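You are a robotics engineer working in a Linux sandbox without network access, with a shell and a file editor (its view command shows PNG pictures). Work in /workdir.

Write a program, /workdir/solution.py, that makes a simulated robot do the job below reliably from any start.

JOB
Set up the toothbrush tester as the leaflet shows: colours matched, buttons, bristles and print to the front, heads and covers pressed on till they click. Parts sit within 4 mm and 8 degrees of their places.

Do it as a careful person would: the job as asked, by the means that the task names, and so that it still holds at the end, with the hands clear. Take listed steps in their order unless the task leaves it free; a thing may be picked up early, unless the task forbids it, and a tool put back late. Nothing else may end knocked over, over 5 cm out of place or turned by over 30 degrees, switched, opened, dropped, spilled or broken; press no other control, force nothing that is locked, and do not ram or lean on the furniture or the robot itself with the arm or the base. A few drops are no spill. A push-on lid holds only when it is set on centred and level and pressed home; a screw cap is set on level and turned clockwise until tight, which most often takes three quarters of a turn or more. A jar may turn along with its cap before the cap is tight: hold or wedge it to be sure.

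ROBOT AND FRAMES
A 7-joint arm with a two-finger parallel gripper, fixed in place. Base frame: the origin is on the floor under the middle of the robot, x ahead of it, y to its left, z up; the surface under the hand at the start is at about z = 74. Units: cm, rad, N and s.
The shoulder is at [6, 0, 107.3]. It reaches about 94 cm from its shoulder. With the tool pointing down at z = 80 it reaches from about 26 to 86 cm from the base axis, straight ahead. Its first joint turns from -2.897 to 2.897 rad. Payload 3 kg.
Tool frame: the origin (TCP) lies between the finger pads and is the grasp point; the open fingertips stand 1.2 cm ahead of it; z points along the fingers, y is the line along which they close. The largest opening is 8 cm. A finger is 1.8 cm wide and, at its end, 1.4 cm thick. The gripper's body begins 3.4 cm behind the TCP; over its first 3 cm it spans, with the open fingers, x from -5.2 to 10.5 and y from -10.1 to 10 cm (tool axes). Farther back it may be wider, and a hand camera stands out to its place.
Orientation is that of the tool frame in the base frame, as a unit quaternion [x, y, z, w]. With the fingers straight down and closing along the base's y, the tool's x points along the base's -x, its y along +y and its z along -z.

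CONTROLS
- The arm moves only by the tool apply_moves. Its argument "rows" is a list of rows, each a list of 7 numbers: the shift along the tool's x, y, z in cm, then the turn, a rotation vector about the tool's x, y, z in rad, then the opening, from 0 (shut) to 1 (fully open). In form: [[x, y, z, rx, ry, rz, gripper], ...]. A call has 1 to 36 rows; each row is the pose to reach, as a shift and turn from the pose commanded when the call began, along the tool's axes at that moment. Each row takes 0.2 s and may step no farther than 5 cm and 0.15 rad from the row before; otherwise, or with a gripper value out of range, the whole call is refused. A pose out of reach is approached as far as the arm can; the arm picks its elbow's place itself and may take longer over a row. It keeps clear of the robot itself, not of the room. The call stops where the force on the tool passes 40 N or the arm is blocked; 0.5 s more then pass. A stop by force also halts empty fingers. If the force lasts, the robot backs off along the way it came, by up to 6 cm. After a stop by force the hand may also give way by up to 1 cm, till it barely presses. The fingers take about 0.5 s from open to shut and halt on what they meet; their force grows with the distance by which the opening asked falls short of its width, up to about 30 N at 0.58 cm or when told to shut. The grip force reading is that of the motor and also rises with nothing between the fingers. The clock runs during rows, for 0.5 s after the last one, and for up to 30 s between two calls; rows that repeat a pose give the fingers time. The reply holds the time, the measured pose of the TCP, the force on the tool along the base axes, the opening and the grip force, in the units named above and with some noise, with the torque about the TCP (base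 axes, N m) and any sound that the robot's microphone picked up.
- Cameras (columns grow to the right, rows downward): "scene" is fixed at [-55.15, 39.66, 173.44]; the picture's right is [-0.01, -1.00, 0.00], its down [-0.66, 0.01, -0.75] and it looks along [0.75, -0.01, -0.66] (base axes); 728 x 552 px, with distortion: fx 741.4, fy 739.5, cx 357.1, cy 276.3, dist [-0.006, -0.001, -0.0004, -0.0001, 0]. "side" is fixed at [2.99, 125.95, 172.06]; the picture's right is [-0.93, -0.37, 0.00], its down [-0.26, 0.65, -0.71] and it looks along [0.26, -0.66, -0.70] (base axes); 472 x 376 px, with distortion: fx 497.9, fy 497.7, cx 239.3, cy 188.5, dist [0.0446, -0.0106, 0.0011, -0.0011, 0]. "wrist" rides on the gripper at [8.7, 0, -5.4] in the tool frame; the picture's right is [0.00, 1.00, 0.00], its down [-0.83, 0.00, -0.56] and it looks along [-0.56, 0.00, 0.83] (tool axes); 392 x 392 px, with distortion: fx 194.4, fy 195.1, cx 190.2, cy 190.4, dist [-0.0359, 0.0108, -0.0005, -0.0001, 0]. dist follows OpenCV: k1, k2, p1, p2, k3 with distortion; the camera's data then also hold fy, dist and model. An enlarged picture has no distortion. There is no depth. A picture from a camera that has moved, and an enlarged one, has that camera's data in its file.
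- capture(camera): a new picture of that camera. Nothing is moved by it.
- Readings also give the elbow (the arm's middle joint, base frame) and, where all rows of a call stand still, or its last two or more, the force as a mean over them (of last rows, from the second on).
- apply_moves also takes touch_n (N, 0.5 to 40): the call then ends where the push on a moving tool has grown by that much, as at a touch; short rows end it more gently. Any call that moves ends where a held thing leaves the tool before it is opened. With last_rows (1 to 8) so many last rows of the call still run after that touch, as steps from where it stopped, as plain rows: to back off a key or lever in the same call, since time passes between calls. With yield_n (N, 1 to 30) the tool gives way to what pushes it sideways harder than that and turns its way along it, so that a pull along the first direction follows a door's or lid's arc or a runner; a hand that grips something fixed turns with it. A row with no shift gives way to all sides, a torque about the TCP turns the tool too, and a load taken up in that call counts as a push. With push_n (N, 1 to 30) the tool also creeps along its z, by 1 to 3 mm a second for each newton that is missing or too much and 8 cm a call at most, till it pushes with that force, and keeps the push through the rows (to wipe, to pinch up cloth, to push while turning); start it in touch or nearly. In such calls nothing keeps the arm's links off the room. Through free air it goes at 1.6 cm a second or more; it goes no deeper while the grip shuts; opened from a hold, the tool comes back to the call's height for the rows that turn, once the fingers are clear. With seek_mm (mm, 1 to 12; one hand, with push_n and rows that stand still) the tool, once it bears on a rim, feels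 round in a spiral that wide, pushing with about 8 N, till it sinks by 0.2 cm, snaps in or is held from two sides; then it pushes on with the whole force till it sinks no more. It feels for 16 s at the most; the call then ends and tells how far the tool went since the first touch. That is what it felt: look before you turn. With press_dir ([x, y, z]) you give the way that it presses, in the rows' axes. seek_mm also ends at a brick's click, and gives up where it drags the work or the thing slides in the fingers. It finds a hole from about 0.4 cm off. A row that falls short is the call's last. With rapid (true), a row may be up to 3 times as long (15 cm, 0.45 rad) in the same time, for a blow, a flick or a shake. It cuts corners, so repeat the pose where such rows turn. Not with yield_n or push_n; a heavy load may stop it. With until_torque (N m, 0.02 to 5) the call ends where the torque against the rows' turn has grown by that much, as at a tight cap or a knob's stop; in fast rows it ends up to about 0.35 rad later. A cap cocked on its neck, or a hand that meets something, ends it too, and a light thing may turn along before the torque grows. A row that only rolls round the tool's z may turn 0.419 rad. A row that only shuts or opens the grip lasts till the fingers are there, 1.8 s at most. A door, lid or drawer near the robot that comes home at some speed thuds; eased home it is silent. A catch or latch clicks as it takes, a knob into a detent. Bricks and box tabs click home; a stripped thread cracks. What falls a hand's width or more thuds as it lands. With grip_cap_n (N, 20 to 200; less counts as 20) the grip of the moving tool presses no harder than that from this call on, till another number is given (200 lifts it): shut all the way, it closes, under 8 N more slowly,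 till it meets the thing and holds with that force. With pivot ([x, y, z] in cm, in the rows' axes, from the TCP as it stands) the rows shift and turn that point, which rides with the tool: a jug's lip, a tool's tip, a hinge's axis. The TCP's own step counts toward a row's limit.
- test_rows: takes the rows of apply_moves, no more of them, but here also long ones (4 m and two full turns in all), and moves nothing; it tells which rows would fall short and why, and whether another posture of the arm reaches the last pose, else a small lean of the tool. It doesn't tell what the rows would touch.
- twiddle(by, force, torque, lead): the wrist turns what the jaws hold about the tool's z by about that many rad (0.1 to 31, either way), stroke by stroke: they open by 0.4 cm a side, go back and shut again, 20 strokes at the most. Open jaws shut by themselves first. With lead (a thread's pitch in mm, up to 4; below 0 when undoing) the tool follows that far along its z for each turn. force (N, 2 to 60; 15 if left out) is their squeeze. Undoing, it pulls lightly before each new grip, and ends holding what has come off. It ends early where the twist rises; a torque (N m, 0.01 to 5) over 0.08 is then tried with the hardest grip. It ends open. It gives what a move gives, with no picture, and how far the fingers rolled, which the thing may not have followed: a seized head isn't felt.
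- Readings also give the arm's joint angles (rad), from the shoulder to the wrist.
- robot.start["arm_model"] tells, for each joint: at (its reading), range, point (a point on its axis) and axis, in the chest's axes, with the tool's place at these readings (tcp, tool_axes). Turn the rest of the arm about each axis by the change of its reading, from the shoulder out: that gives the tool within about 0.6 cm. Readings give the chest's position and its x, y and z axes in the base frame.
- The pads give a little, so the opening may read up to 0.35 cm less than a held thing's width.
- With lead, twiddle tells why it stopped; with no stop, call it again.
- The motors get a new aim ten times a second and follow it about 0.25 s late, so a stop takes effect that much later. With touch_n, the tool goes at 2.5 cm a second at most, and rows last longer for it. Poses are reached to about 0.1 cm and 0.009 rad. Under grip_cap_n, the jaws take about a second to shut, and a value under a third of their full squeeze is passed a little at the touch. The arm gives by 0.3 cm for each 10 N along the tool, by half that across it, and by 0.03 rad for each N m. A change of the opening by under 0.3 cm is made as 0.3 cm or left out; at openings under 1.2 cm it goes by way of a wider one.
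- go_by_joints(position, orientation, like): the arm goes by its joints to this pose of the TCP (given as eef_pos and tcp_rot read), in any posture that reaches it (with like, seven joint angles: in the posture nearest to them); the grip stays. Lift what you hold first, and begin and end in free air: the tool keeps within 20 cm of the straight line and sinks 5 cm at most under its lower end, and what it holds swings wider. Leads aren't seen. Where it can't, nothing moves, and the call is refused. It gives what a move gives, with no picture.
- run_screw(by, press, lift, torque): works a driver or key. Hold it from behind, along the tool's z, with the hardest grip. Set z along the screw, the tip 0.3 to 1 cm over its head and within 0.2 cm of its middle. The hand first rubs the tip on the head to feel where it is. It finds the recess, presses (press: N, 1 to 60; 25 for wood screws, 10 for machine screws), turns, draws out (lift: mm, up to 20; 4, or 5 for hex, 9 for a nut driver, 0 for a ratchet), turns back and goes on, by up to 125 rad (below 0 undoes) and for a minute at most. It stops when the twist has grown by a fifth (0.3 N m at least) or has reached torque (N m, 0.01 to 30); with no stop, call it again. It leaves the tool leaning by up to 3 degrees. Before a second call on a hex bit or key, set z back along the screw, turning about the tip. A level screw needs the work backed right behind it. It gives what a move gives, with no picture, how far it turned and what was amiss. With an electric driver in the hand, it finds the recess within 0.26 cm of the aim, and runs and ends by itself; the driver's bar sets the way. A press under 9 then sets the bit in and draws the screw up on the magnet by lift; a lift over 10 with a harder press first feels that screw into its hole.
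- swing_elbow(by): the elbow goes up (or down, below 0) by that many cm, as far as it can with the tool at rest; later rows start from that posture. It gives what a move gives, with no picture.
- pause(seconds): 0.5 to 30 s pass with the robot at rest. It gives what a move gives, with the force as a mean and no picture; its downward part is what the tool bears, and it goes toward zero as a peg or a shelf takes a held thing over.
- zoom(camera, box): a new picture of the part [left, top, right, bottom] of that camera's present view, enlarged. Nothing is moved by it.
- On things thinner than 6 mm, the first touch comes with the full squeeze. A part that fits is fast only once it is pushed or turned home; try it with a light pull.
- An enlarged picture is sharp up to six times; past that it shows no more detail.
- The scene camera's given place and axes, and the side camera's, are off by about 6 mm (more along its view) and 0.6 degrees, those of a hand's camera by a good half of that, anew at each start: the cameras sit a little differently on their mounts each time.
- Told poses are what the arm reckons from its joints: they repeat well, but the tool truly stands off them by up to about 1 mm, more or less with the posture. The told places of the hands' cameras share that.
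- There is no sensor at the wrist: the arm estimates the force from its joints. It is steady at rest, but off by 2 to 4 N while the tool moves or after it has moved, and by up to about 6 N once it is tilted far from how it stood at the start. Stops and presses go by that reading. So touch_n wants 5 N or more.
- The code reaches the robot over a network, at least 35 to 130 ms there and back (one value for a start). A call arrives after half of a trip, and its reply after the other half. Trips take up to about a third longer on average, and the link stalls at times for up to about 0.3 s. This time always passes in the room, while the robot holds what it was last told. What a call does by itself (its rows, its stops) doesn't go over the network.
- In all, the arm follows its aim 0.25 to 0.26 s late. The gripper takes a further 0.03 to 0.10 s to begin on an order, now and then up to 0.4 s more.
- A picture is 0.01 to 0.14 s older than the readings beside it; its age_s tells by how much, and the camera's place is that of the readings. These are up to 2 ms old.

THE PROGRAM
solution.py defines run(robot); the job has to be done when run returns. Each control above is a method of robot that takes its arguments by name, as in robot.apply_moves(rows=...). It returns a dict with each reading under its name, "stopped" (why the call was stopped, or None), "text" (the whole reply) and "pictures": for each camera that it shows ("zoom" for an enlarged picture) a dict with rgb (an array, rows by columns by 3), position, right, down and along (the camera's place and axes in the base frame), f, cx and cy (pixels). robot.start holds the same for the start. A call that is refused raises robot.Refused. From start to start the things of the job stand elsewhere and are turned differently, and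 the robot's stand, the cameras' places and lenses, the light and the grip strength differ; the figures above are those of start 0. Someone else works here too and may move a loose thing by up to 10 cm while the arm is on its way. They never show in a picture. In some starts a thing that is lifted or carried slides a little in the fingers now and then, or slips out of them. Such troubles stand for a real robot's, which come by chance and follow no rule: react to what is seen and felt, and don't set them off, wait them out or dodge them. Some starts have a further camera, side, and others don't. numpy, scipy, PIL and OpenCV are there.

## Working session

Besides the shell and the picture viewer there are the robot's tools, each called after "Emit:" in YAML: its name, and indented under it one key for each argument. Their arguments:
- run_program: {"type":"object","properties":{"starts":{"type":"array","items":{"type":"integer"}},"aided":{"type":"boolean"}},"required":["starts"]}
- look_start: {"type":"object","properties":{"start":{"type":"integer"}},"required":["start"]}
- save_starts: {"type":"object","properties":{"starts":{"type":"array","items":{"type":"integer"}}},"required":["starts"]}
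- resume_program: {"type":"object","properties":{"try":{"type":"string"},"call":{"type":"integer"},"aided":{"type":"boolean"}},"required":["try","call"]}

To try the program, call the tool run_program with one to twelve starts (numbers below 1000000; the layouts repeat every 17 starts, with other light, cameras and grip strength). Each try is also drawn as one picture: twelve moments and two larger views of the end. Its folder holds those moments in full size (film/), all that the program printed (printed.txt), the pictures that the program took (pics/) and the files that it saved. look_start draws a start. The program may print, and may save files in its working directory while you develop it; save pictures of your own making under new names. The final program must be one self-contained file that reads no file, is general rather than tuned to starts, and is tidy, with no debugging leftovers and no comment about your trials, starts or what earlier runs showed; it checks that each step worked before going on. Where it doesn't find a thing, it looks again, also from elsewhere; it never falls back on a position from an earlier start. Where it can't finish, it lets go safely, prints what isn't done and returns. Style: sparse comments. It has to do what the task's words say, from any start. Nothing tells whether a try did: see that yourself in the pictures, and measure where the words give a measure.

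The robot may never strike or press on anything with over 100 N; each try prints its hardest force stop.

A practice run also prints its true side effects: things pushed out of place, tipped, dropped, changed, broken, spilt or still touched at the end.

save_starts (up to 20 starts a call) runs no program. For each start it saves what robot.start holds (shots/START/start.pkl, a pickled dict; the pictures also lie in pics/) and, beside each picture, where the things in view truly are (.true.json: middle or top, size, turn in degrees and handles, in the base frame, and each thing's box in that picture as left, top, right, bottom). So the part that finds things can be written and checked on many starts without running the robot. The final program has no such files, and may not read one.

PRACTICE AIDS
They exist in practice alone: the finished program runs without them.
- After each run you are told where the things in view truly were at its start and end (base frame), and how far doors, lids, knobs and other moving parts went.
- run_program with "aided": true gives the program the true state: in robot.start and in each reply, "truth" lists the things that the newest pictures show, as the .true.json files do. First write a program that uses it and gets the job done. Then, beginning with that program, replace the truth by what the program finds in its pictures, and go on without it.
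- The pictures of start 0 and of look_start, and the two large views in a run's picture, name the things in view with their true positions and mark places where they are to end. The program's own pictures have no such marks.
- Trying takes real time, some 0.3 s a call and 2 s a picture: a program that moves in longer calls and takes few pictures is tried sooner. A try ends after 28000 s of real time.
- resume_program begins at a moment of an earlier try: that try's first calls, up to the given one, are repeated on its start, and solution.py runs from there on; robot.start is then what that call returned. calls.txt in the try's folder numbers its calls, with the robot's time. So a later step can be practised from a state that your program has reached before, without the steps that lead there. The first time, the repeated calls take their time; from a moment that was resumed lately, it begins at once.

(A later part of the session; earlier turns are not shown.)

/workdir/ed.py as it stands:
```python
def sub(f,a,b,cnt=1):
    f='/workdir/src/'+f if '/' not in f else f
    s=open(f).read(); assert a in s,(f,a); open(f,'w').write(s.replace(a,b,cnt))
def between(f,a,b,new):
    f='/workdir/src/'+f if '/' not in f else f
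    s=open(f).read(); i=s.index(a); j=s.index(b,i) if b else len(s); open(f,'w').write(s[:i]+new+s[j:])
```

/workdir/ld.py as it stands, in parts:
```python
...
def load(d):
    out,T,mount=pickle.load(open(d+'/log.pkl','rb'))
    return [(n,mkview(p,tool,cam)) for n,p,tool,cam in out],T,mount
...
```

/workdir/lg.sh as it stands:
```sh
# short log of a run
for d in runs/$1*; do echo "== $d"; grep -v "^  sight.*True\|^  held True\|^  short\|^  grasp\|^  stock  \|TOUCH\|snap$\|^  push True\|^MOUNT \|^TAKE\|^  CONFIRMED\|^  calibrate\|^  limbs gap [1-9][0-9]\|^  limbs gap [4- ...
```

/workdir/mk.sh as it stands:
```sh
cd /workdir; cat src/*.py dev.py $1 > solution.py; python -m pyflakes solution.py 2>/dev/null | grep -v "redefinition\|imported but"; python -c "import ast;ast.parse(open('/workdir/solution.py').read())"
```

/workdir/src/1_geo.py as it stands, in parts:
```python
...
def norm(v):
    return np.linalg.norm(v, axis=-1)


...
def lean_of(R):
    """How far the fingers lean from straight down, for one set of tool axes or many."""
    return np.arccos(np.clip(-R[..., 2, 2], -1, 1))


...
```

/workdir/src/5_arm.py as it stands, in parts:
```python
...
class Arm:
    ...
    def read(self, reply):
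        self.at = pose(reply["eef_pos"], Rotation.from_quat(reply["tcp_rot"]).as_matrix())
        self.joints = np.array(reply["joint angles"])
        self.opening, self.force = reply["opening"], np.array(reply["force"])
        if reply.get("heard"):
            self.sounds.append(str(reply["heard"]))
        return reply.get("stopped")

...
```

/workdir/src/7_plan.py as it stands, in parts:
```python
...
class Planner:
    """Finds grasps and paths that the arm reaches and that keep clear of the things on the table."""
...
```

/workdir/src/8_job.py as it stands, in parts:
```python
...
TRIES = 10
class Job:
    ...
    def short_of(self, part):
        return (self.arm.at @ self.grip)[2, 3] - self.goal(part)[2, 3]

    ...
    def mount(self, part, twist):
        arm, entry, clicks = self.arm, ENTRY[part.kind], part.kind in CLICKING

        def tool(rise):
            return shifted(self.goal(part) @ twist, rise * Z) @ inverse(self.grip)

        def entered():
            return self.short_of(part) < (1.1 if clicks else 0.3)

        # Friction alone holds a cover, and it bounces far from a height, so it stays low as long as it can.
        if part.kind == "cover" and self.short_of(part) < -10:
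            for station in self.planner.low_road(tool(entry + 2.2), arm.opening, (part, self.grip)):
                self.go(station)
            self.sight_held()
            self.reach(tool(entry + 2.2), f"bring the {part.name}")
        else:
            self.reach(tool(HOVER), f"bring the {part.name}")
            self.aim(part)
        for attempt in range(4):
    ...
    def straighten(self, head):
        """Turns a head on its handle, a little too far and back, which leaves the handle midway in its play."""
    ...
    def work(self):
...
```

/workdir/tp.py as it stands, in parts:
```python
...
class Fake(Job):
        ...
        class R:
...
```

```bash
cd /workdir; sed -n '/cover slipped/,$p' runs/025_start239/out.txt | grep -v "TOUCH\|^  stock\|^SURVEY\|sight plinth" | cut -c1-190 | head -60
```

```text
the black cover slipped out
   !! black head cover [38.0, 34.6, 76.4] -134.0 -> [39.2, 36.3, 74.9] 71.0 tilt 90 uv [ 7.1 -8.2  0.9]
TAKE black cover call 348 t 552.6
  examined err [-0.01  0.11  0.12] yaw -24.3 tilt 91.6/90 up [ 0.01  1.   -0.03] uv [ 7.  -8.   1.1] share 0.86 v104
  sight black cover True err [-0.05  0.09  0.12] yaw -24.2 tilt 91.6/90 share 0.82 v105
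  limbs gap 9.8 dev 1.2 q [ 0.92  0.48 -0.07  2.4   0.07  0.27 -0.04]
  grasp [-0.    0.84  1.52] yaw -90 lean 1.60 opening 1.87 share 0.86 v105
  held True op 1.87 slip [-0.04  0.03  0.05] [-0.09  0.38  0.05] err [0.04 0.13 0.05] yaw 5.0 tilt 91.2/90 share 0.99 v106
SET_DOWN black cover call 365 t 601.0
  held True op 1.87 slip [-0.05  0.03  0.05] [-0.18  0.87  0.1 ] err [-0.08  0.03 -0.04] yaw 22.0 tilt 90.9/90 share 1.00 v107
TAKE black cover call 372 t 626.4
  examined err [-0.07  0.1   0.04] yaw -0.5 tilt 90.6/90 up [-0.03  1.   -0.01] uv [-24. -18.   1.] share 0.91 v110
  sight black cover True err [-0.09  0.1   0.04] yaw -0.4 tilt 90.6/90 share 0.95 v111
  grasp [-0.01  0.84  1.05] yaw 10 lean 1.57 opening 2.05 share 0.95 v111
  held True op 2.05 slip [-0.01  0.05 -0.01] [-0.2   0.2   0.19] err [-0.11  0.06  0.04] yaw 38.2 tilt 90.7/90 share 0.84 v112
SET_DOWN black cover call 390 t 672.3
  held True op 2.05 slip [ 0.11  0.05 -0.09] [-0.18  1.58  0.38] err [-0.09 -0.05  0.06] yaw -20.9 tilt 91.0/90 share 0.87 v113
TAKE black cover call 397 t 689.4
  examined err [-0.03  0.07  0.06] yaw -0.6 tilt 90.7/90 up [-0.02  1.   -0.01] uv [-24.  -17.9   1. ] share 0.96 v116
  sight black cover True err [-0.03 -0.02  0.06] yaw -0.2 tilt 90.7/90 share 0.82 v117
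  grasp [-0.    0.78  1.49] yaw 90 lean 0.84 opening 1.87 share 0.96 v117
  held True op 1.87 slip [-0.05  0.02  0.04] [-0.05 -0.47  0.03] err [-0.08  0.03 -0.08] yaw 10.0 tilt 90.3/90 share 1.00 v118
SET_DOWN black cover call 415 t 724.9
  held True op 1.87 slip [-0.08  0.02  0.07] [-0.03 -0.63  0.05] err [-0.01  0.09  0.06] yaw -1.2 tilt 22.8/23 share 0.89 v119
TAKE black cover call 424 t 744.2
  examined err [-0.01  0.08  0.05] yaw -0.5 tilt 0.2/0 up [ 0. -0.  1.] uv [-23.2 -17.7   1.1] share 0.88 v122
  sight black cover True err [-0.02  0.02  0.05] yaw -0.4 tilt 0.2/0 share 0.93 v123
  grasp [-0.06  0.    1.61] yaw 0 lean 0.00 opening 1.84 share 0.93 v123
  held True op 1.84 slip [0.02 0.03 0.01] [ 0.04 -0.19  0.01] err [-0.02 -0.02 -0.04] yaw -0.1 tilt 0.2/0 share 1.00 v124
MOUNT black cover call 443 t 778.7
  held True op 1.84 slip [0.02 0.04 0.01] [ 0.05 -0.24  0.02] err [-0.02  0.04 -0.01] yaw 0.0 tilt 0.5/1 share 0.97 v125
  held True op 1.84 slip [0.03 0.04 0.01] [ 0.06 -0.33 -0.  ] err [0.01 0.08 0.06] yaw -0.1 tilt 0.5/0 share 0.96 v126
  sight black head True err [-0.03  0.1  -0.03] yaw -0.1 tilt 1.0/0 share 0.95 v127
   [460] {} uv [ 7.8 -1.1 24.3] F [-2.9, -1.7, 20.8] op 1.84  snap
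  push True F [-2.9 -1.7 20.8] short -0.02 
  sight black cover True err [-0.01  0.08 -0.02] yaw -0.3 tilt 0.1/0 share 0.87 v128
  CONFIRMED black cover err [-0.01  0.08 -0.02] yaw -0.3 tilt 0.1/0 share 0.87 v128
TAKE card call 464 t 814.3
  examined err [ 0.05  0.05 -0.1 ] yaw -0.0 tilt 0.2/0 up [0. 0. 1.] uv [22.3 12.9  7.3] share 0.98 v130
  sight card True err [-0.17  0.16 -0.1 ] yaw 0.1 tilt 0.2/0 share 0.99 v131
  grasp [ 8.99  0.   13.06] yaw 0 lean 0.00 opening 0.29 share 0.99 v131
  held True op 0.29 slip [0.11 0.02 0.05] [ 0.05  0.21 -0.02] err [-0.06  0.14 -0.14] yaw 0.3 tilt 0.3/0 share 1.00 v132
SET_DOWN card call 479 t 844.2
  held True op 0.29 slip [0.13 0.02 0.05] [ 0.06  0.24 -0.11] err [-0.15  0.12 -0.14] yaw -0.2 tilt 0.2/0 share 0.96 v133
REGRIP card call 485 t 864.1
  held True op 0.29 slip [ 0.03  0.02 -0.05] [-0.06  0.06 -0.06] err [-0.05  0.11 -0.01] yaw 0.2 tilt 0.3/0 share 0.93 v134
MOUNT_CARD card call 490 t 872.8
  held True op 0.29 slip [ 0.04  0.02 -0.05] [ 0.03  0.08 -0.13] err [-0.09  0.18  0.07] yaw 0.0 tilt 7.4/7 share 0.95 v135
  held False op 0.29 slip [ 0.04  0.03 -0.05] [ 0.1   0.08 -0.17] err [-0.07  0.16  0.06] yaw -0.0 tilt 7.6/7 share 0.88 v137
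  CONFIRMED card err [-0.06  0.03 -0.01] yaw 0.1 tilt 1.5/2 share 1.00 v141
the tester is set up
END calls 513 t 919.8 done 13
```

```bash
cd /workdir; cp -r src src_old7; sh mk.sh
```

```text
(no output)
```

Emit:
run_program:
  starts: [301,302,303,304,305,306,307,308,309]
  aided: true

```text
start 301: the program ran to its end; ended at 686 s after 397 calls; force stops 0; side effects: none; picture: runs/030_start301/film.png
truly, at the start (base frame, cm): brush cradle middle [8.6, 60.2, 75.6], turned -11.0 degrees; teal toothbrush handle middle [24.8, 52.4, 82.0], turned -34.0 degrees; brush cradle middle [22.6, 41.5, 75.6], turned -147.0 degrees; pink toothbrush handle middle [30.0, 48.9, 82.0], turned -34.0 degrees; brush cradle middle [33.7, 22.7, 75.6], turned 13.0 degrees; black toothbrush handle middle [19.7, 55.8, 82.0], turned -34.0 degrees; back card middle [72.0, 18.5, 81.4], turned -33.0 degrees; teal brush head middle [64.4, 7.9, 78.7], turned -56.0 degrees; teal head cover middle [53.4, 5.5, 75.0], turned -33.0 degrees; pink brush head middle [58.3, 17.0, 78.7], turned -56.0 degrees; pink head cover middle [45.2, 10.1, 75.0], turned -9.0 degrees; black brush head middle [61.4, 12.5, 78.7], turned -56.0 degrees; black head cover middle [52.4, 22.3, 75.0], turned -22.0 degrees; handle holder middle [24.8, 52.4, 75.7], turned -34.0 degrees; tester plinth middle [43.5, 36.4, 75.5], turned -45.0 degrees
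truly, at the end (base frame, cm): brush cradle middle [48.2, 30.1, 77.9], turned -45.0 degrees; teal toothbrush handle middle [37.2, 41.1, 85.9], turned -45.0 degrees; brush cradle middle [37.2, 41.1, 77.9], turned -45.0 degrees; pink toothbrush handle middle [42.7, 35.6, 85.9], turned -45.0 degrees; brush cradle middle [42.7, 35.6, 77.9], turned -45.0 degrees; black toothbrush handle middle [48.2, 30.1, 85.9], turned -45.0 degrees; back card middle [46.9, 39.8, 82.2], turned -45.0 degrees; teal brush head middle [37.1, 41.1, 95.0], turned -45.0 degrees; teal head cover middle [36.9, 40.9, 97.6], turned -45.0 degrees; pink brush head middle [42.6, 35.5, 95.0], turned -45.0 degrees; pink head cover middle [42.5, 35.4, 97.6], turned -46.0 degrees; black brush head middle [48.1, 30.0, 95.0], turned -45.0 degrees; black head cover middle [48.0, 29.9, 97.6], turned 135.0 degrees; tester plinth middle [43.5, 36.4, 75.5], turned -45.0 degrees; leaflet middle [57.6, 63.2, 87.3], turned -63.0 degrees; handle holder middle [24.8, 52.4, 75.7], turned -34.0 degrees

start 302: the program ran to its end; ended at 1553 s after 828 calls; force stops 0; side effects: tb pink head on the floor; picture: runs/030_start302/film.png
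truly, at the start (base frame, cm): brush cradle middle [18.6, 55.3, 75.6], turned -180.0 degrees; teal toothbrush handle middle [41.3, 63.8, 82.0], turned -45.0 degrees; brush cradle middle [18.3, 65.6, 75.6], turned -47.0 degrees; pink toothbrush handle middle [45.7, 59.4, 82.0], turned -45.0 degrees; brush cradle middle [56.9, 53.8, 75.6], turned -109.0 degrees; black toothbrush handle middle [36.9, 68.2, 82.0], turned -45.0 degrees; back card middle [81.7, 27.2, 81.4], turned -73.0 degrees; teal brush head middle [72.4, 16.7, 78.7], turned -49.0 degrees; teal head cover middle [54.0, 12.2, 75.0], turned -79.0 degrees; pink brush head middle [65.1, 25.0, 78.7], turned -49.0 degrees; pink head cover middle [64.2, 2.7, 75.0], turned -16.0 degrees; black brush head middle [68.7, 20.9, 78.7], turned -49.0 degrees; black head cover middle [56.2, 24.3, 75.0], turned -25.0 degrees; handle holder middle [41.3, 63.8, 75.7], turned -45.0 degrees
truly, at the end (base frame, cm): brush cradle middle [47.8, 44.6, 77.9], turned 135.0 degrees; teal toothbrush handle middle [47.8, 44.6, 85.9], turned -45.0 degrees; brush cradle middle [58.8, 33.6, 77.9], turned 135.0 degrees; pink toothbrush handle middle [53.2, 39.1, 85.9], turned -45.0 degrees; brush cradle middle [53.2, 39.1, 77.9], turned 135.0 degrees; black toothbrush handle middle [58.8, 33.6, 85.9], turned -45.0 degrees; back card middle [57.3, 43.2, 82.2], turned -45.0 degrees; teal brush head middle [47.7, 44.5, 95.0], turned -45.0 degrees; teal head cover middle [47.6, 44.4, 97.6], turned -45.0 degrees; pink brush head middle [36.7, 19.5, 0.7], turned -34.0 degrees; pink head cover middle [64.2, 2.7, 75.0], turned -16.0 degrees; black brush head middle [58.8, 33.5, 95.0], turned -45.0 degrees; black head cover middle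 [58.6, 33.4, 97.6], turned -45.0 degrees; tester plinth middle [54.1, 40.0, 75.5], turned -45.0 degrees

start 303: the program ran to its end; ended at 670 s after 407 calls; force stops 0; side effects: none; picture: runs/030_start303/film.png
truly, at the start (base frame, cm): brush cradle middle [38.2, -11.8, 75.6], turned -19.0 degrees; teal toothbrush handle middle [48.2, -26.5, 82.0], turned -171.0 degrees; brush cradle middle [40.2, -50.4, 75.6], turned -151.0 degrees; pink toothbrush handle middle [42.1, -27.4, 82.0], turned -171.0 degrees; brush cradle middle [48.2, -45.6, 75.6], turned -121.0 degrees; black toothbrush handle middle [54.3, -25.5, 82.0], turned -171.0 degrees; back card middle [16.1, -66.5, 81.4], turned -126.0 degrees; teal brush head middle [1.8, -60.2, 78.7], turned -150.0 degrees; teal head cover middle [-0.3, -51.4, 75.0], turned -169.0 degrees; pink brush head middle [11.3, -54.8, 78.7], turned -150.0 degrees; pink head cover middle [-1.3, -67.2, 75.0], turned -145.0 degrees; black brush head middle [6.6, -57.5, 78.7], turned -150.0 degrees; black head cover middle [10.3, -37.7, 75.0], turned -126.0 degrees; tester plinth middle [29.3, -43.5, 75.5], turned -135.0 degrees; handle holder middle [48.2, -26.5, 75.7], turned -171.0 degrees; head holder middle [6.6, -57.6, 75.3], turned -150.0 degrees
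truly, at the end (base frame, cm): brush cradle middle [23.0, -48.2, 77.9], turned -135.0 degrees; teal toothbrush handle middle [34.1, -37.1, 85.9], turned -135.0 degrees; brush cradle middle [34.0, -37.1, 77.9], turned -135.0 degrees; pink toothbrush handle middle [28.5, -42.6, 85.9], turned -135.0 degrees; brush cradle middle [28.5, -42.7, 77.9], turned -135.0 degrees; black toothbrush handle middle [23.0, -48.2, 85.9], turned -135.0 degrees; back card middle [32.4, -46.6, 82.2], turned -135.0 degrees; teal brush head middle [34.0, -37.1, 95.0], turned -135.0 degrees; teal head cover middle [33.9, -36.9, 97.6], turned -45.0 degrees; pink brush head middle [28.5, -42.6, 95.0], turned -135.0 degrees; pink head cover middle [28.3, -42.4, 97.6], turned -135.0 degrees; black brush head middle [22.9, -48.1, 95.0], turned -134.0 degrees; black head cover middle [22.8, -48.0, 97.6], turned -44.0 degrees; tester plinth middle [29.3, -43.5, 75.5], turned -135.0 degrees; leaflet middle [45.9, -74.5, 87.3], turned -125.0 degrees; poster holder middle [16.1, -66.5, 75.3], turned -126.0 degrees

start 304: the program ran to its end; ended at 751 s after 446 calls; force stops 0; side effects: none; picture: runs/030_start304/film.png
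truly, at the start (base frame, cm): brush cradle middle [19.3, 59.6, 75.6], turned -54.0 degrees; teal toothbrush handle middle [28.8, 66.9, 82.0], turned -40.0 degrees; brush cradle middle [38.4, 69.6, 75.6], turned 24.0 degrees; pink toothbrush handle middle [33.6, 63.0, 82.0], turned -40.0 degrees; brush cradle middle [26.1, 48.5, 75.6], turned 124.0 degrees; black toothbrush handle middle [24.1, 70.9, 82.0], turned -40.0 degrees; back card middle [73.9, 28.1, 81.4], turned -54.0 degrees; teal brush head middle [66.6, 22.0, 78.7], turned -42.0 degrees; teal head cover middle [53.1, 18.6, 75.0], turned 141.0 degrees; pink brush head middle [58.4, 29.3, 78.7], turned -42.0 degrees; pink head cover middle [70.6, 17.6, 75.0], turned -30.0 degrees; black brush head middle [62.5, 25.7, 78.7], turned -42.0 degrees; black head cover middle [48.3, 19.5, 75.0], turned -69.0 degrees; handle holder middle [28.8, 66.9, 75.7], turned -40.0 degrees; tester plinth middle [47.0, 47.0, 75.5], turned -45.0 degrees
truly, at the end (base frame, cm): brush cradle middle [51.7, 40.7, 77.9], turned -45.0 degrees; teal toothbrush handle middle [40.7, 51.7, 85.9], turned -45.0 degrees; brush cradle middle [40.7, 51.7, 77.9], turned -45.0 degrees; pink toothbrush handle middle [46.2, 46.2, 85.9], turned -45.0 degrees; brush cradle middle [46.2, 46.2, 77.9], turned 135.0 degrees; black toothbrush handle middle [51.7, 40.7, 85.9], turned -45.0 degrees; back card middle [50.1, 50.1, 82.2], turned -45.0 degrees; teal brush head middle [40.6, 51.7, 95.0], turned -46.0 degrees; teal head cover middle [40.4, 51.5, 97.6], turned 45.0 degrees; pink brush head middle [46.1, 46.1, 95.0], turned -45.0 degrees; pink head cover middle [46.0, 46.0, 97.6], turned -46.0 degrees; black brush head middle [51.6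, 40.6, 95.0], turned -45.0 degrees; black head cover middle [51.5, 40.5, 97.6], turned -44.0 degrees; tester plinth middle [47.0, 47.0, 75.5], turned -45.0 degrees; leaflet middle [70.0, 66.7, 87.3], turned -40.0 degrees; handle holder middle [28.8, 66.9, 75.7], turned -40.0 degrees

start 305: the program ran to its end; ended at 651 s after 384 calls; force stops 0; side effects: none; picture: runs/030_start305/film.png
truly, at the start (base frame, cm): brush cradle middle [21.7, 56.9, 75.6], turned -37.0 degrees; teal toothbrush handle middle [32.5, 61.2, 82.0], turned -39.0 degrees; brush cradle middle [57.8, 52.1, 75.6], turned 178.0 degrees; pink toothbrush handle middle [37.4, 57.3, 82.0], turned -39.0 degrees; brush cradle middle [37.6, 35.4, 75.6], turned 85.0 degrees; black toothbrush handle middle [27.7, 65.0, 82.0], turned -39.0 degrees; back card middle [78.0, 35.0, 81.4], turned -42.0 degrees; teal brush head middle [72.3, 17.0, 78.7], turned -28.0 degrees; teal head cover middle [53.8, 24.7, 75.0], turned -90.0 degrees; pink brush head middle [62.7, 22.2, 78.7], turned -28.0 degrees; pink head cover middle [62.0, 12.6, 75.0], turned -71.0 degrees; black brush head middle [67.5, 19.6, 78.7], turned -28.0 degrees; black head cover middle [43.2, 24.8, 75.0], turned -18.0 degrees; tester plinth middle [50.5, 43.5, 75.5], turned -45.0 degrees; head holder middle [67.6, 19.7, 75.3], turned -28.0 degrees
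truly, at the end (base frame, cm): brush cradle middle [55.2, 37.2, 77.9], turned -45.0 degrees; teal toothbrush handle middle [44.2, 48.2, 85.9], turned -45.0 degrees; brush cradle middle [44.2, 48.2, 77.9], turned 135.0 degrees; pink toothbrush handle middle [49.6, 42.7, 85.9], turned -46.0 degrees; brush cradle middle [49.7, 42.7, 77.9], turned 135.0 degrees; black toothbrush handle middle [55.2, 37.2, 85.9], turned -45.0 degrees; back card middle [53.9, 46.9, 82.2], turned -45.0 degrees; teal brush head middle [44.1, 48.1, 95.0], turned -45.0 degrees; teal head cover middle [44.0, 48.0, 97.6], turned -134.0 degrees; pink brush head middle [49.6, 42.6, 95.0], turned -45.0 degrees; pink head cover middle [49.4, 42.5, 97.6], turned -45.0 degrees; black brush head middle [55.1, 37.1, 95.0], turned -45.0 degrees; black head cover middle [55.0, 37.0, 97.6], turned -45.0 degrees; tester plinth middle [50.5, 43.5, 75.5], turned -45.0 degrees; leaflet middle [79.3, 61.0, 87.3], turned -42.0 degrees; poster holder middle [78.0, 34.9, 75.3], turned -41.0 degrees

start 306: the program ran to its end; ended at 687 s after 399 calls; force stops 0; side effects: none; picture: runs/030_start306/film.png
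truly, at the start (base frame, cm): brush cradle middle [19.9, 72.7, 75.6], turned 100.0 degrees; teal toothbrush handle middle [16.9, 53.7, 82.0], turned -41.0 degrees; brush cradle middle [27.2, 28.5, 75.6], turned -135.0 degrees; pink toothbrush handle middle [21.6, 49.6, 82.0], turned -41.0 degrees; brush cradle middle [14.1, 39.4, 75.6], turned -120.0 degrees; black toothbrush handle middle [12.2, 57.8, 82.0], turned -41.0 degrees; back card middle [68.6, 30.7, 81.4], turned -39.0 degrees; teal brush head middle [58.0, 12.2, 78.7], turned -44.0 degrees; teal head cover middle [49.8, 9.8, 75.0], turned 73.0 degrees; pink brush head middle [50.0, 19.8, 78.7], turned -44.0 degrees; pink head cover middle [62.7, 8.3, 75.0], turned -60.0 degrees; black brush head middle [54.0, 16.0, 78.7], turned -44.0 degrees; black head cover middle [36.6, 16.0, 75.0], turned -72.0 degrees; head holder middle [54.1, 16.1, 75.3], turned -44.0 degrees; tester plinth middle [40.0, 40.0, 75.5], turned -45.0 degrees; poster holder middle [68.6, 30.7, 75.3], turned -39.0 degrees
truly, at the end (base frame, cm): brush cradle middle [39.1, 39.1, 77.9], turned 135.0 degrees; teal toothbrush handle middle [33.7, 44.6, 85.9], turned -45.0 degrees; brush cradle middle [33.6, 44.6, 77.9], turned -45.0 degrees; pink toothbrush handle middle [39.1, 39.1, 85.9], turned -45.0 degrees; brush cradle middle [44.7, 33.6, 77.9], turned 135.0 degrees; black toothbrush handle middle [44.7, 33.6, 85.9], turned -45.0 degrees; back card middle [43.4, 43.3, 82.2], turned -45.0 degrees; teal brush head middle [33.6, 44.6, 95.0], turned -46.0 degrees; teal head cover middle [33.4, 44.4, 97.6], turned 134.0 degrees; pink brush head middle [39.0, 39.0, 95.0], turned -45.0 degrees; pink head cover middle [38.9, 38.9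, 97.6], turned -135.0 degrees; black brush head middle [44.6, 33.5, 95.0], turned -45.0 degrees; black head cover middle [44.5, 33.4, 97.6], turned -44.0 degrees; tester plinth middle [40.0, 40.0, 75.5], turned -45.0 degrees; leaflet middle [67.7, 61.5, 87.3], turned -38.0 degrees; poster holder middle [68.6, 30.7, 75.3], turned -39.0 degrees

start 307: the program ran to its end; ended at 851 s after 490 calls; force stops 0; side effects: none; picture: runs/030_start307/film.png
truly, at the start (base frame, cm): brush cradle middle [26.0, 39.2, 75.6], turned 178.0 degrees; teal toothbrush handle middle [25.7, 72.6, 82.0], turned -65.0 degrees; brush cradle middle [32.7, 31.5, 75.6], turned -11.0 degrees; pink toothbrush handle middle [28.3, 67.0, 82.0], turned -65.0 degrees; brush cradle middle [5.8, 75.8, 75.6], turned 61.0 degrees; black toothbrush handle middle [23.0, 78.2, 82.0], turned -65.0 degrees; back card middle [64.8, 40.4, 81.4], turned -42.0 degrees; teal brush head middle [55.1, 22.0, 78.7], turned -56.0 degrees; teal head cover middle [47.9, 19.5, 75.0], turned -46.0 degrees; pink brush head middle [49.0, 31.2, 78.7], turned -56.0 degrees; pink head cover middle [45.7, 14.4, 75.0], turned -27.0 degrees; black brush head middle [52.1, 26.6, 78.7], turned -56.0 degrees; black head cover middle [41.2, 22.1, 75.0], turned -47.0 degrees; head holder middle [52.1, 26.7, 75.3], turned -56.0 degrees; tester plinth middle [40.0, 47.0, 75.5], turned -45.0 degrees; poster holder middle [64.8, 40.4, 75.3], turned -42.0 degrees
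truly, at the end (base frame, cm): brush cradle middle [39.1, 46.2, 77.9], turned 135.0 degrees; teal toothbrush handle middle [33.6, 51.7, 85.9], turned -45.0 degrees; brush cradle middle [44.7, 40.6, 77.9], turned -45.0 degrees; pink toothbrush handle middle [39.1, 46.2, 85.9], turned -45.0 degrees; brush cradle middle [33.6, 51.7, 77.9], turned -45.0 degrees; black toothbrush handle middle [44.7, 40.7, 85.9], turned -45.0 degrees; back card middle [43.4, 50.4, 82.2], turned -45.0 degrees; teal brush head middle [33.6, 51.6, 95.0], turned -45.0 degrees; teal head cover middle [33.4, 51.5, 97.6], turned -45.0 degrees; pink brush head middle [39.1, 46.1, 95.0], turned -45.0 degrees; pink head cover middle [38.9, 46.0, 97.6], turned 45.0 degrees; black brush head middle [44.6, 40.6, 95.0], turned -45.0 degrees; black head cover middle [44.5, 40.4, 97.6], turned 45.0 degrees; tester plinth middle [40.0, 47.0, 75.5], turned -45.0 degrees; leaflet middle [62.0, 71.1, 87.3], turned -55.0 degrees; poster holder middle [64.8, 40.4, 75.3], turned -42.0 degrees

start 308: the program ran to its end; ended at 697 s after 409 calls; force stops 0; side effects: none; picture: runs/030_start308/film.png
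truly, at the start (base frame, cm): brush cradle middle [30.2, 21.1, 75.6], turned -73.0 degrees; teal toothbrush handle middle [16.1, 48.9, 82.0], turned -43.0 degrees; brush cradle middle [15.3, 39.0, 75.6], turned -44.0 degrees; pink toothbrush handle middle [20.7, 44.7, 82.0], turned -43.0 degrees; brush cradle middle [30.7, 60.2, 75.6], turned 50.0 degrees; black toothbrush handle middle [11.6, 53.1, 82.0], turned -43.0 degrees; back card middle [71.0, 19.3, 81.4], turned -37.0 degrees; teal brush head middle [56.5, 4.6, 78.7], turned -48.0 degrees; teal head cover middle [45.7, 2.5, 75.0], turned -43.0 degrees; pink brush head middle [49.1, 12.7, 78.7], turned -48.0 degrees; pink head cover middle [56.7, 13.7, 75.0], turned -10.0 degrees; black brush head middle [52.8, 8.6, 78.7], turned -48.0 degrees; black head cover middle [38.4, 6.6, 75.0], turned -34.0 degrees; tester plinth middle [39.9, 32.9, 75.5], turned -45.0 degrees; handle holder middle [16.1, 48.9, 75.7], turned -43.0 degrees; leaflet middle [54.5, 63.6, 87.3], turned -36.0 degrees
truly, at the end (base frame, cm): brush cradle middle [44.6, 26.6, 77.9], turned -45.0 degrees; teal toothbrush handle middle [33.6, 37.6, 85.9], turned -45.0 degrees; brush cradle middle [39.1, 32.1, 77.9], turned -45.0 degrees; pink toothbrush handle middle [39.1, 32.1, 85.9], turned -45.0 degrees; brush cradle middle [33.6, 37.6, 77.9], turned 135.0 degrees; black toothbrush handle middle [44.6, 26.6, 85.9], turned -45.0 degrees; back card middle [43.4, 36.3, 82.2], turned -45.0 degrees; teal brush head middle [33.5, 37.5, 95.0], turned -45.0 degrees; teal head cover middle [33.4, 37.4, 97.6], turned 45.0 degrees; pink brush head middle [39.0, 32.0, 95.0], turned -44.0 degrees; pink head cover middle [38.9, 31.9, 97.6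], turned 45.0 degrees; black brush head middle [44.6, 26.5, 95.0], turned -45.0 degrees; black head cover middle [44.4, 26.3, 97.6], turned 135.0 degrees; tester plinth middle [39.9, 32.9, 75.5], turned -45.0 degrees; leaflet middle [54.5, 63.6, 87.3], turned -36.0 degrees; head holder middle [52.9, 8.7, 75.3], turned -48.0 degrees

start 309: the program ran to its end; ended at 762 s after 436 calls; force stops 0; side effects: none; picture: runs/030_start309/film.png
truly, at the start (base frame, cm): brush cradle middle [21.1, 67.0, 75.6], turned -18.0 degrees; teal toothbrush handle middle [10.1, 61.7, 82.0], turned -31.0 degrees; brush cradle middle [12.5, 36.1, 75.6], turned 62.0 degrees; pink toothbrush handle middle [15.4, 58.6, 82.0], turned -31.0 degrees; brush cradle middle [41.9, 49.3, 75.6], turned 150.0 degrees; black toothbrush handle middle [4.8, 64.9, 82.0], turned -31.0 degrees; back card middle [58.1, 28.9, 81.4], turned -18.0 degrees; teal brush head middle [54.8, 13.8, 78.7], turned -46.0 degrees; teal head cover middle [40.8, 10.8, 75.0], turned 145.0 degrees; pink brush head middle [47.1, 21.8, 78.7], turned -46.0 degrees; pink head cover middle [44.5, 4.1, 75.0], turned -24.0 degrees; black brush head middle [50.9, 17.8, 78.7], turned -46.0 degrees; black head cover middle [40.0, 17.6, 75.0], turned -65.0 degrees; head holder middle [51.0, 17.9, 75.3], turned -46.0 degrees; poster holder middle [58.1, 28.9, 75.3], turned -18.0 degrees; tester plinth middle [32.9, 40.0, 75.5], turned -45.0 degrees
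truly, at the end (base frame, cm): brush cradle middle [32.0, 39.2, 77.9], turned 135.0 degrees; teal toothbrush handle middle [26.5, 44.6, 85.9], turned -45.0 degrees; brush cradle middle [37.5, 33.7, 77.9], turned 135.0 degrees; pink toothbrush handle middle [32.0, 39.2, 85.9], turned -45.0 degrees; brush cradle middle [26.5, 44.6, 77.9], turned 135.0 degrees; black toothbrush handle middle [37.5, 33.7, 85.9], turned -45.0 degrees; back card middle [36.0, 43.0, 82.2], turned -45.0 degrees; teal brush head middle [26.4, 44.6, 95.0], turned -45.0 degrees; teal head cover middle [26.3, 44.4, 97.6], turned 135.0 degrees; pink brush head middle [31.9, 39.1, 95.0], turned -44.0 degrees; pink head cover middle [31.8, 39.0, 97.6], turned -135.0 degrees; black brush head middle [37.5, 33.6, 95.0], turned -45.0 degrees; black head cover middle [37.3, 33.5, 97.6], turned -44.0 degrees; tester plinth middle [32.9, 40.0, 75.5], turned -45.0 degrees; leaflet middle [46.4, 67.4, 87.3], turned -46.0 degrees; poster holder middle [58.1, 28.9, 75.3], turned -18.0 degrees
```

```bash
cd /workdir; sh lg.sh 030 170 14; sed -n '/TAKE pink head/,$p' runs/030_start302/out.txt | head -24 | cut -c1-190
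```

```text
== runs/030_start301
  stock pink cover err [-0.55  0.44  0.05] yaw -41.1 tilt 0.0/0 share 1.00 v5
  limbs gap 2.1 dev 0.2 q [ 0.52  0.53 -0.04  2.26  1.72  0.34  0.79]
  held False op 0.3 slip [ 0.02 -0.01  0.05] [-0.04  0.01 -0.02] err [ 0.05 -0.02 -0.07] yaw -0.1 tilt 0.2/0 share 0.89 v106
END calls 397 t 685.4 done 13
== runs/030_start302
  stock teal cover err [-0.52  0.54  0.05] yaw 25.4 tilt 0.0/0 share 1.00 v5
   [45] {} uv [-7.8 11.7  4.7] F [0.1, -0.1, 0.7] op 0.0 in row 5: the held thing left the tool 
the cradle slipped out
SURVEY call 45
  examined err [0.06 0.07 0.08] yaw 0.2 tilt 1.2/0 up [-0.02 -0.01  1.  ] uv [-36.  -14.2   1.7] share 0.99 v20
   [242] {} uv [13.4 -2.2 28.4] F [1.8, -0.2, 2.2] op 0.0 in row 9: the held thing left the tool thud
the pink head slipped out
SURVEY call 242
   !! pink brush head [57.5, 12.2, 78.9] 84.0 -> [39.7, 17.4, 1.2] -97.0 tilt 82 uv [  5.7 -26.2 -72.8]
   [243] {} uv [13.4 -2.2 31.4] F [0.8, -0.2, -0.5] op 0.0  thud, thud
   !! pink brush head [39.7, 17.4, 1.2] -97.0 -> [36.7, 19.5, 0.7] -34.0 tilt 94 uv [  2.1 -26.8 -73.3]
  stock pink head None share 1.00 v82
  stock pink head None share 1.00 v87
the pink head was not found
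== runs/030_start303
END calls 407 t 670.1 done 13
== runs/030_start304
  limbs gap 2.8 dev 0.3 q [ 1.11  1.13  0.03  1.07 -0.04  0.94 -2.4 ]
  sight cradle False err [-1.01  5.73  0.  ] yaw 1.9 tilt 0.0/0 share 0.20 v19
the cradle is not where it seemed to be
SURVEY call 73
FREE pink cover call 322 t 524.1
DRAG pink cover call 322 t 524.1
   !! pink head cover [70.5, 17.7, 75.0] -30.0 -> [72.3, 14.0, 75.0] -30.0 tilt 0 uv [41.3 -5.5  1. ]
END calls 446 t 751.4 done 13
== runs/030_start305
END calls 384 t 650.8 done 13
== runs/030_start306
END calls 399 t 687.1 done 13
== runs/030_start307
   [50] {} uv [-5.9 -9.  10.8] F [-2.7, -0.9, -1.4] op 0.0 in row 8: the held thing left the tool 
the cradle slipped out
SURVEY call 50
SET_DOWN pink handle call 177 t 286.7
   [422] {} uv [31.2 13.3 17.2] F [-1.9, 0.5, -1.5] op 0.0 in row 5: the held thing left the tool 
the card slipped out
SURVEY call 422
  examined err [ 0.01 -0.    0.04] yaw 0.1 tilt 0.6/1 up [-0.   -0.01  1.  ] uv [22.3 12.9  7.5] share 0.99 v131
END calls 490 t 850.6 done 13
== runs/030_start308
  held False op 0.3 slip [ 0.   -0.   -0.01] [-0.05  0.01  0.06] err [-0.12  0.03  0.01] yaw -0.0 tilt 0.2/0 share 0.78 v106
END calls 409 t 697.2 done 13
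== runs/030_start309
  limbs gap 2.7 dev 0.5 q [ 1.3   0.85  0.05  1.6  -0.05  0.69 -3.03]
   !! pink head cover [44.5, 4.1, 75.0] -24.0 -> [46.9, -1.8, 75.1] -22.0 tilt 0 uv [ 39.4 -19.6   1.2]
   !! pink head cover [46.9, -1.8, 75.1] -22.0 -> [47.3, -2.7, 75.0] -22.0 tilt 0 uv [ 40.4 -20.    1.1]
the fingers did not get round the pink cover
SURVEY call 301
END calls 436 t 762.3 done 13
TAKE pink head call 233 t 409.6
  sight pink head True err [ 0.03  0.15 -0.04] yaw 0.3 tilt 0.0/0 share 1.00 v76
  grasp [-0.01  0.02  4.9 ] yaw -61 lean 0.00 opening 0.82 share 1.00 v76
  held True op 0.82 slip [ 0.06  0.04 -0.08] [ 1.58  0.03 -0.23] err [0.04 0.08 0.1 ] yaw 0.6 tilt 1.6/2 share 1.00 v77
MOUNT pink head call 241 t 425.2
   [242] {} uv [13.4 -2.2 28.4] F [1.8, -0.2, 2.2] op 0.0 in row 9: the held thing left the tool thud
the pink head slipped out
SURVEY call 242
   !! pink brush head [57.5, 12.2, 78.9] 84.0 -> [39.7, 17.4, 1.2] -97.0 tilt 82 uv [  5.7 -26.2 -72.8]
   [243] {} uv [13.4 -2.2 31.4] F [0.8, -0.2, -0.5] op 0.0  thud, thud
   !! pink brush head [39.7, 17.4, 1.2] -97.0 -> [36.7, 19.5, 0.7] -34.0 tilt 94 uv [  2.1 -26.8 -73.3]
  stock pink head None share 1.00 v82
  stock pink head None share 1.00 v87
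TAKE pink head call 273 t 486.4
the pink head was not found
SURVEY call 273
  stock pink head err [ 27.61 -15.98  77.95] yaw -19.6 tilt 0.0/94; teal cover err [-0.28  0.53  0.05] yaw 25.1 tilt 0.0/0; pink cover None share 1.00 v92
  stock pink head None share 1.00 v97
TAKE pink head call 304 t 540.9
the pink head was not found
SURVEY call 304
  stock pink head None share 1.00 v102
  stock pink head None share 1.00 v107
TAKE pink head call 334 t 594.4
```

```bash
cd /workdir; for d in runs/02[0-3]* runs/025* runs/027* runs/029* runs/030*; do [ -f $d/out.txt ] || continue; s=$(grep -B3 "slipped out" $d/out.txt | awk '/FORCED/{f=1} /slipped out/{if(!f)printf "%s,", $(NF-2); f=0}'); [ -n "$s" ] && echo "${d#runs/} $s $(grep -o 'done [0-9]*$' $d/out.txt)"; done | column -c 200; ls -d runs/02[0-3]* runs/025* runs/027* runs/029* runs/030* | wc -l
```

```text
61bash: column: command not found
```

```bash
cd /workdir; for d in runs/02[0-3]* runs/025* runs/027* runs/029* runs/030*; do [ -f $d/out.txt ] || continue; s=$(grep -B3 "slipped out" $d/out.txt | awk '/FORCED/{f=1} /slipped out/{if(!f)printf "%s,", $(NF-2); f=0}'); [ -n "$s" ] && echo -n "${d#runs/} $s $(grep -o 'done [0-9]*$' $d/out.txt); "; done
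```

```text
022_start170 cradle,cover,cover, done 12; 022_start171 cover, done 12; 022_start175 cover, done 12; 022_start180 cradle, done 13; 022_start185 handle,cover,cover, done 10; 023_start202 cover, ; 023_start205 card, done 11; 023_start210 cover, done 13; 025_start239 cover, done 13; 025_start247 cradle,cover,cover,cover,card, done 12; 025_start249 cover, done 13; 027_start253 cradle, done 12; 027_start256 cover,card, done 13; 027_start257 cradle,card, done 13; 029_start253 cover, done 13; 030_start302 cradle,head,card, done 11; 030_start307 cradle,card, done 13; 
```

```bash
cd /workdir; cat > /tmp/e.py <<'EOF'
from ed import *
sub('8_job.py','''        # Friction alone holds a cover, and it bounces far from a height, so it stays low as long as it can.
        if part.kind == "cover" and self.short_of(part) < -10:''','''        # A light part would bounce far from a height, so it stays low for as long as it can.
        if self.short_of(part) < -6:''')
EOF
python /tmp/e.py; sh mk.sh; cat > t.py <<'EOF'
from tp import *
l0=Planner.low_road
for n in range(17):
    j=Fake(n); R=[]
    def low(self,goal,o,load):
        r=l0(self,goal,o,load); R.append(load[0].kind[:2]+(':%.0f/%.2f'%(norm((r[2]-goal)[:2,3]),lean_of(r[2])) if r else ':-')); return r
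    Planner.low_road=low
    j.table.parts[12].tries=TRIES
    with contextlib.redirect_stdout(io.StringIO()) as o: j.work()
    print(n,*R,[x for x in j.log if x.isupper() and len(x)>4 and not x.startswith('DOWN')],o.getvalue().strip(),flush=True)
EOF
OMP_NUM_THREADS=1 python t.py
```

```text
0 he:10/0.00 he:9/0.00 he:9/0.00 co:9/0.00 co:9/0.00 co:9/0.00 [] not done: card
1 he:9/0.00 he:9/0.00 he:9/0.00 co:9/0.00 co:9/0.00 co:9/0.00 [] not done: card
2 he:11/0.00 he:9/0.00 he:9/0.00 co:9/0.00 co:9/0.00 co:9/0.00 [] not done: card
3 he:9/0.00 he:9/0.00 he:9/0.00 co:9/0.00 co:9/0.00 co:9/0.00 [] not done: card
4 he:9/0.00 he:9/0.00 he:9/0.00 co:9/0.00 co:9/0.00 co:9/0.00 [] not done: card
5 he:9/0.00 he:9/0.00 he:9/0.00 co:9/0.00 co:9/0.00 co:9/0.00 [] not done: card
6 he:10/0.00 he:9/0.00 he:9/0.00 co:9/0.00 co:9/0.00 co:9/0.00 [] not done: card
7 he:9/0.00 he:9/0.00 he:9/0.00 co:9/0.00 co:9/0.00 co:9/0.00 [] not done: card
8 he:9/0.00 he:9/0.00 he:9/0.00 co:9/0.00 co:9/0.00 co:9/0.00 [] not done: card
9 he:9/0.00 he:9/0.00 he:9/0.00 co:9/0.00 co:9/0.00 co:9/0.00 [] not done: card
10 he:9/0.00 he:9/0.00 he:9/0.00 co:9/0.00 co:9/0.00 co:9/0.00 ['FEWVIEWS'] not done: card
11 he:9/0.00 he:9/0.00 he:9/0.00 co:9/0.00 co:9/0.00 co:9/0.00 [] not done: card
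12 he:9/0.00 he:9/0.00 he:9/0.00 co:9/0.00 co:9/0.00 co:9/0.00 [] not done: card
13 he:9/0.00 he:9/0.00 he:9/0.00 co:9/0.00 co:9/0.00 co:9/0.00 [] not done: card
14 he:9/0.00 he:9/0.00 he:9/0.00 co:11/0.00 co:11/0.00 co:9/0.00 [] not done: card
15 he:9/0.00 he:9/0.00 he:9/0.00 co:9/0.00 co:9/0.00 co:9/0.00 [] not done: card
16 he:9/0.00 he:9/0.00 he:9/0.00 co:9/0.00 co:9/0.00 co:9/0.00 [] not done: card
```

```bash
cd /workdir; cat src/*.py > /tmp/final.py; python -m pyflakes /tmp/final.py; awk 'length>120{print FILENAME":"FNR": "length}' src/*.py; python - <<'EOF'
import ast,re,collections
s=open('/tmp/final.py').read(); t=ast.parse(s)
names=[n.name for n in ast.walk(t) if isinstance(n,(ast.FunctionDef,ast.ClassDef))]+[x.id for n in t.body if isinstance(n,ast.Assign) for tt in n.targets for x in ast.walk(tt) if isinstance(x,ast.Name)]+[a.asname or a.name for n in t.body if isinstance(n,(ast.Import,ast.ImportFrom)) for a in n.names]
print([n for n in set(names) if len(re.findall(r'\b'+n+r'\b',s))<2])
print(len(s.split('\n')),len(s))
EOF
grep -n "#" src/*.py | grep -v "\-\-\-\-" | wc -l
```

```text
src/2_shapes.py:57: 123
src/3_see.py:28: 123
src/4_find.py:38: 125
src/4_find.py:180: 123
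src/4_find.py:290: 126
src/5_arm.py:77: 122
src/6_eye.py:31: 124
src/7_plan.py:223: 121
src/7_plan.py:259: 122
src/7_plan.py:284: 123
src/7_plan.py:290: 121
src/7_plan.py:313: 140
src/7_plan.py:349: 121
src/8_job.py:33: 122
src/8_job.py:79: 122
src/8_job.py:227: 125
src/8_job.py:554: 123
['on_level']
1953 96843
29
python3.13: No module named pyflakes
grep: warning: stray \ before -
grep: warning: stray \ before -
grep: warning: stray \ before -
```

```bash
cd /workdir; wc -l src/*.py; awk 'length>120{print FILENAME":"FNR": "length}' src/*.py; cat mk.sh; cat ed.py
```

```text
  122 src/1_geo.py
  124 src/2_shapes.py
  205 src/3_see.py
  308 src/4_find.py
  149 src/5_arm.py
   65 src/6_eye.py
  366 src/7_plan.py
  613 src/8_job.py
 1952 total
src/2_shapes.py:57: 123
src/3_see.py:28: 123
src/4_find.py:38: 125
src/4_find.py:180: 123
src/4_find.py:290: 126
src/5_arm.py:77: 122
src/6_eye.py:31: 124
src/7_plan.py:223: 121
src/7_plan.py:259: 122
src/7_plan.py:284: 123
src/7_plan.py:290: 121
src/7_plan.py:313: 140
src/7_plan.py:349: 121
src/8_job.py:33: 122
src/8_job.py:79: 122
src/8_job.py:227: 125
src/8_job.py:554: 123
cd /workdir; cat src/*.py dev.py $1 > solution.py; python -m pyflakes solution.py 2>/dev/null | grep -v "redefinition\|imported but"; python -c "import ast;ast.parse(open('/workdir/solution.py').read())"
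def sub(f,a,b,cnt=1):
    f='/workdir/src/'+f if '/' not in f else f
    s=open(f).read(); assert a in s,(f,a); open(f,'w').write(s.replace(a,b,cnt))
def between(f,a,b,new):
    f='/workdir/src/'+f if '/' not in f else f
    s=open(f).read(); i=s.index(a); j=s.index(b,i) if b else len(s); open(f,'w').write(s[:i]+new+s[j:])
```

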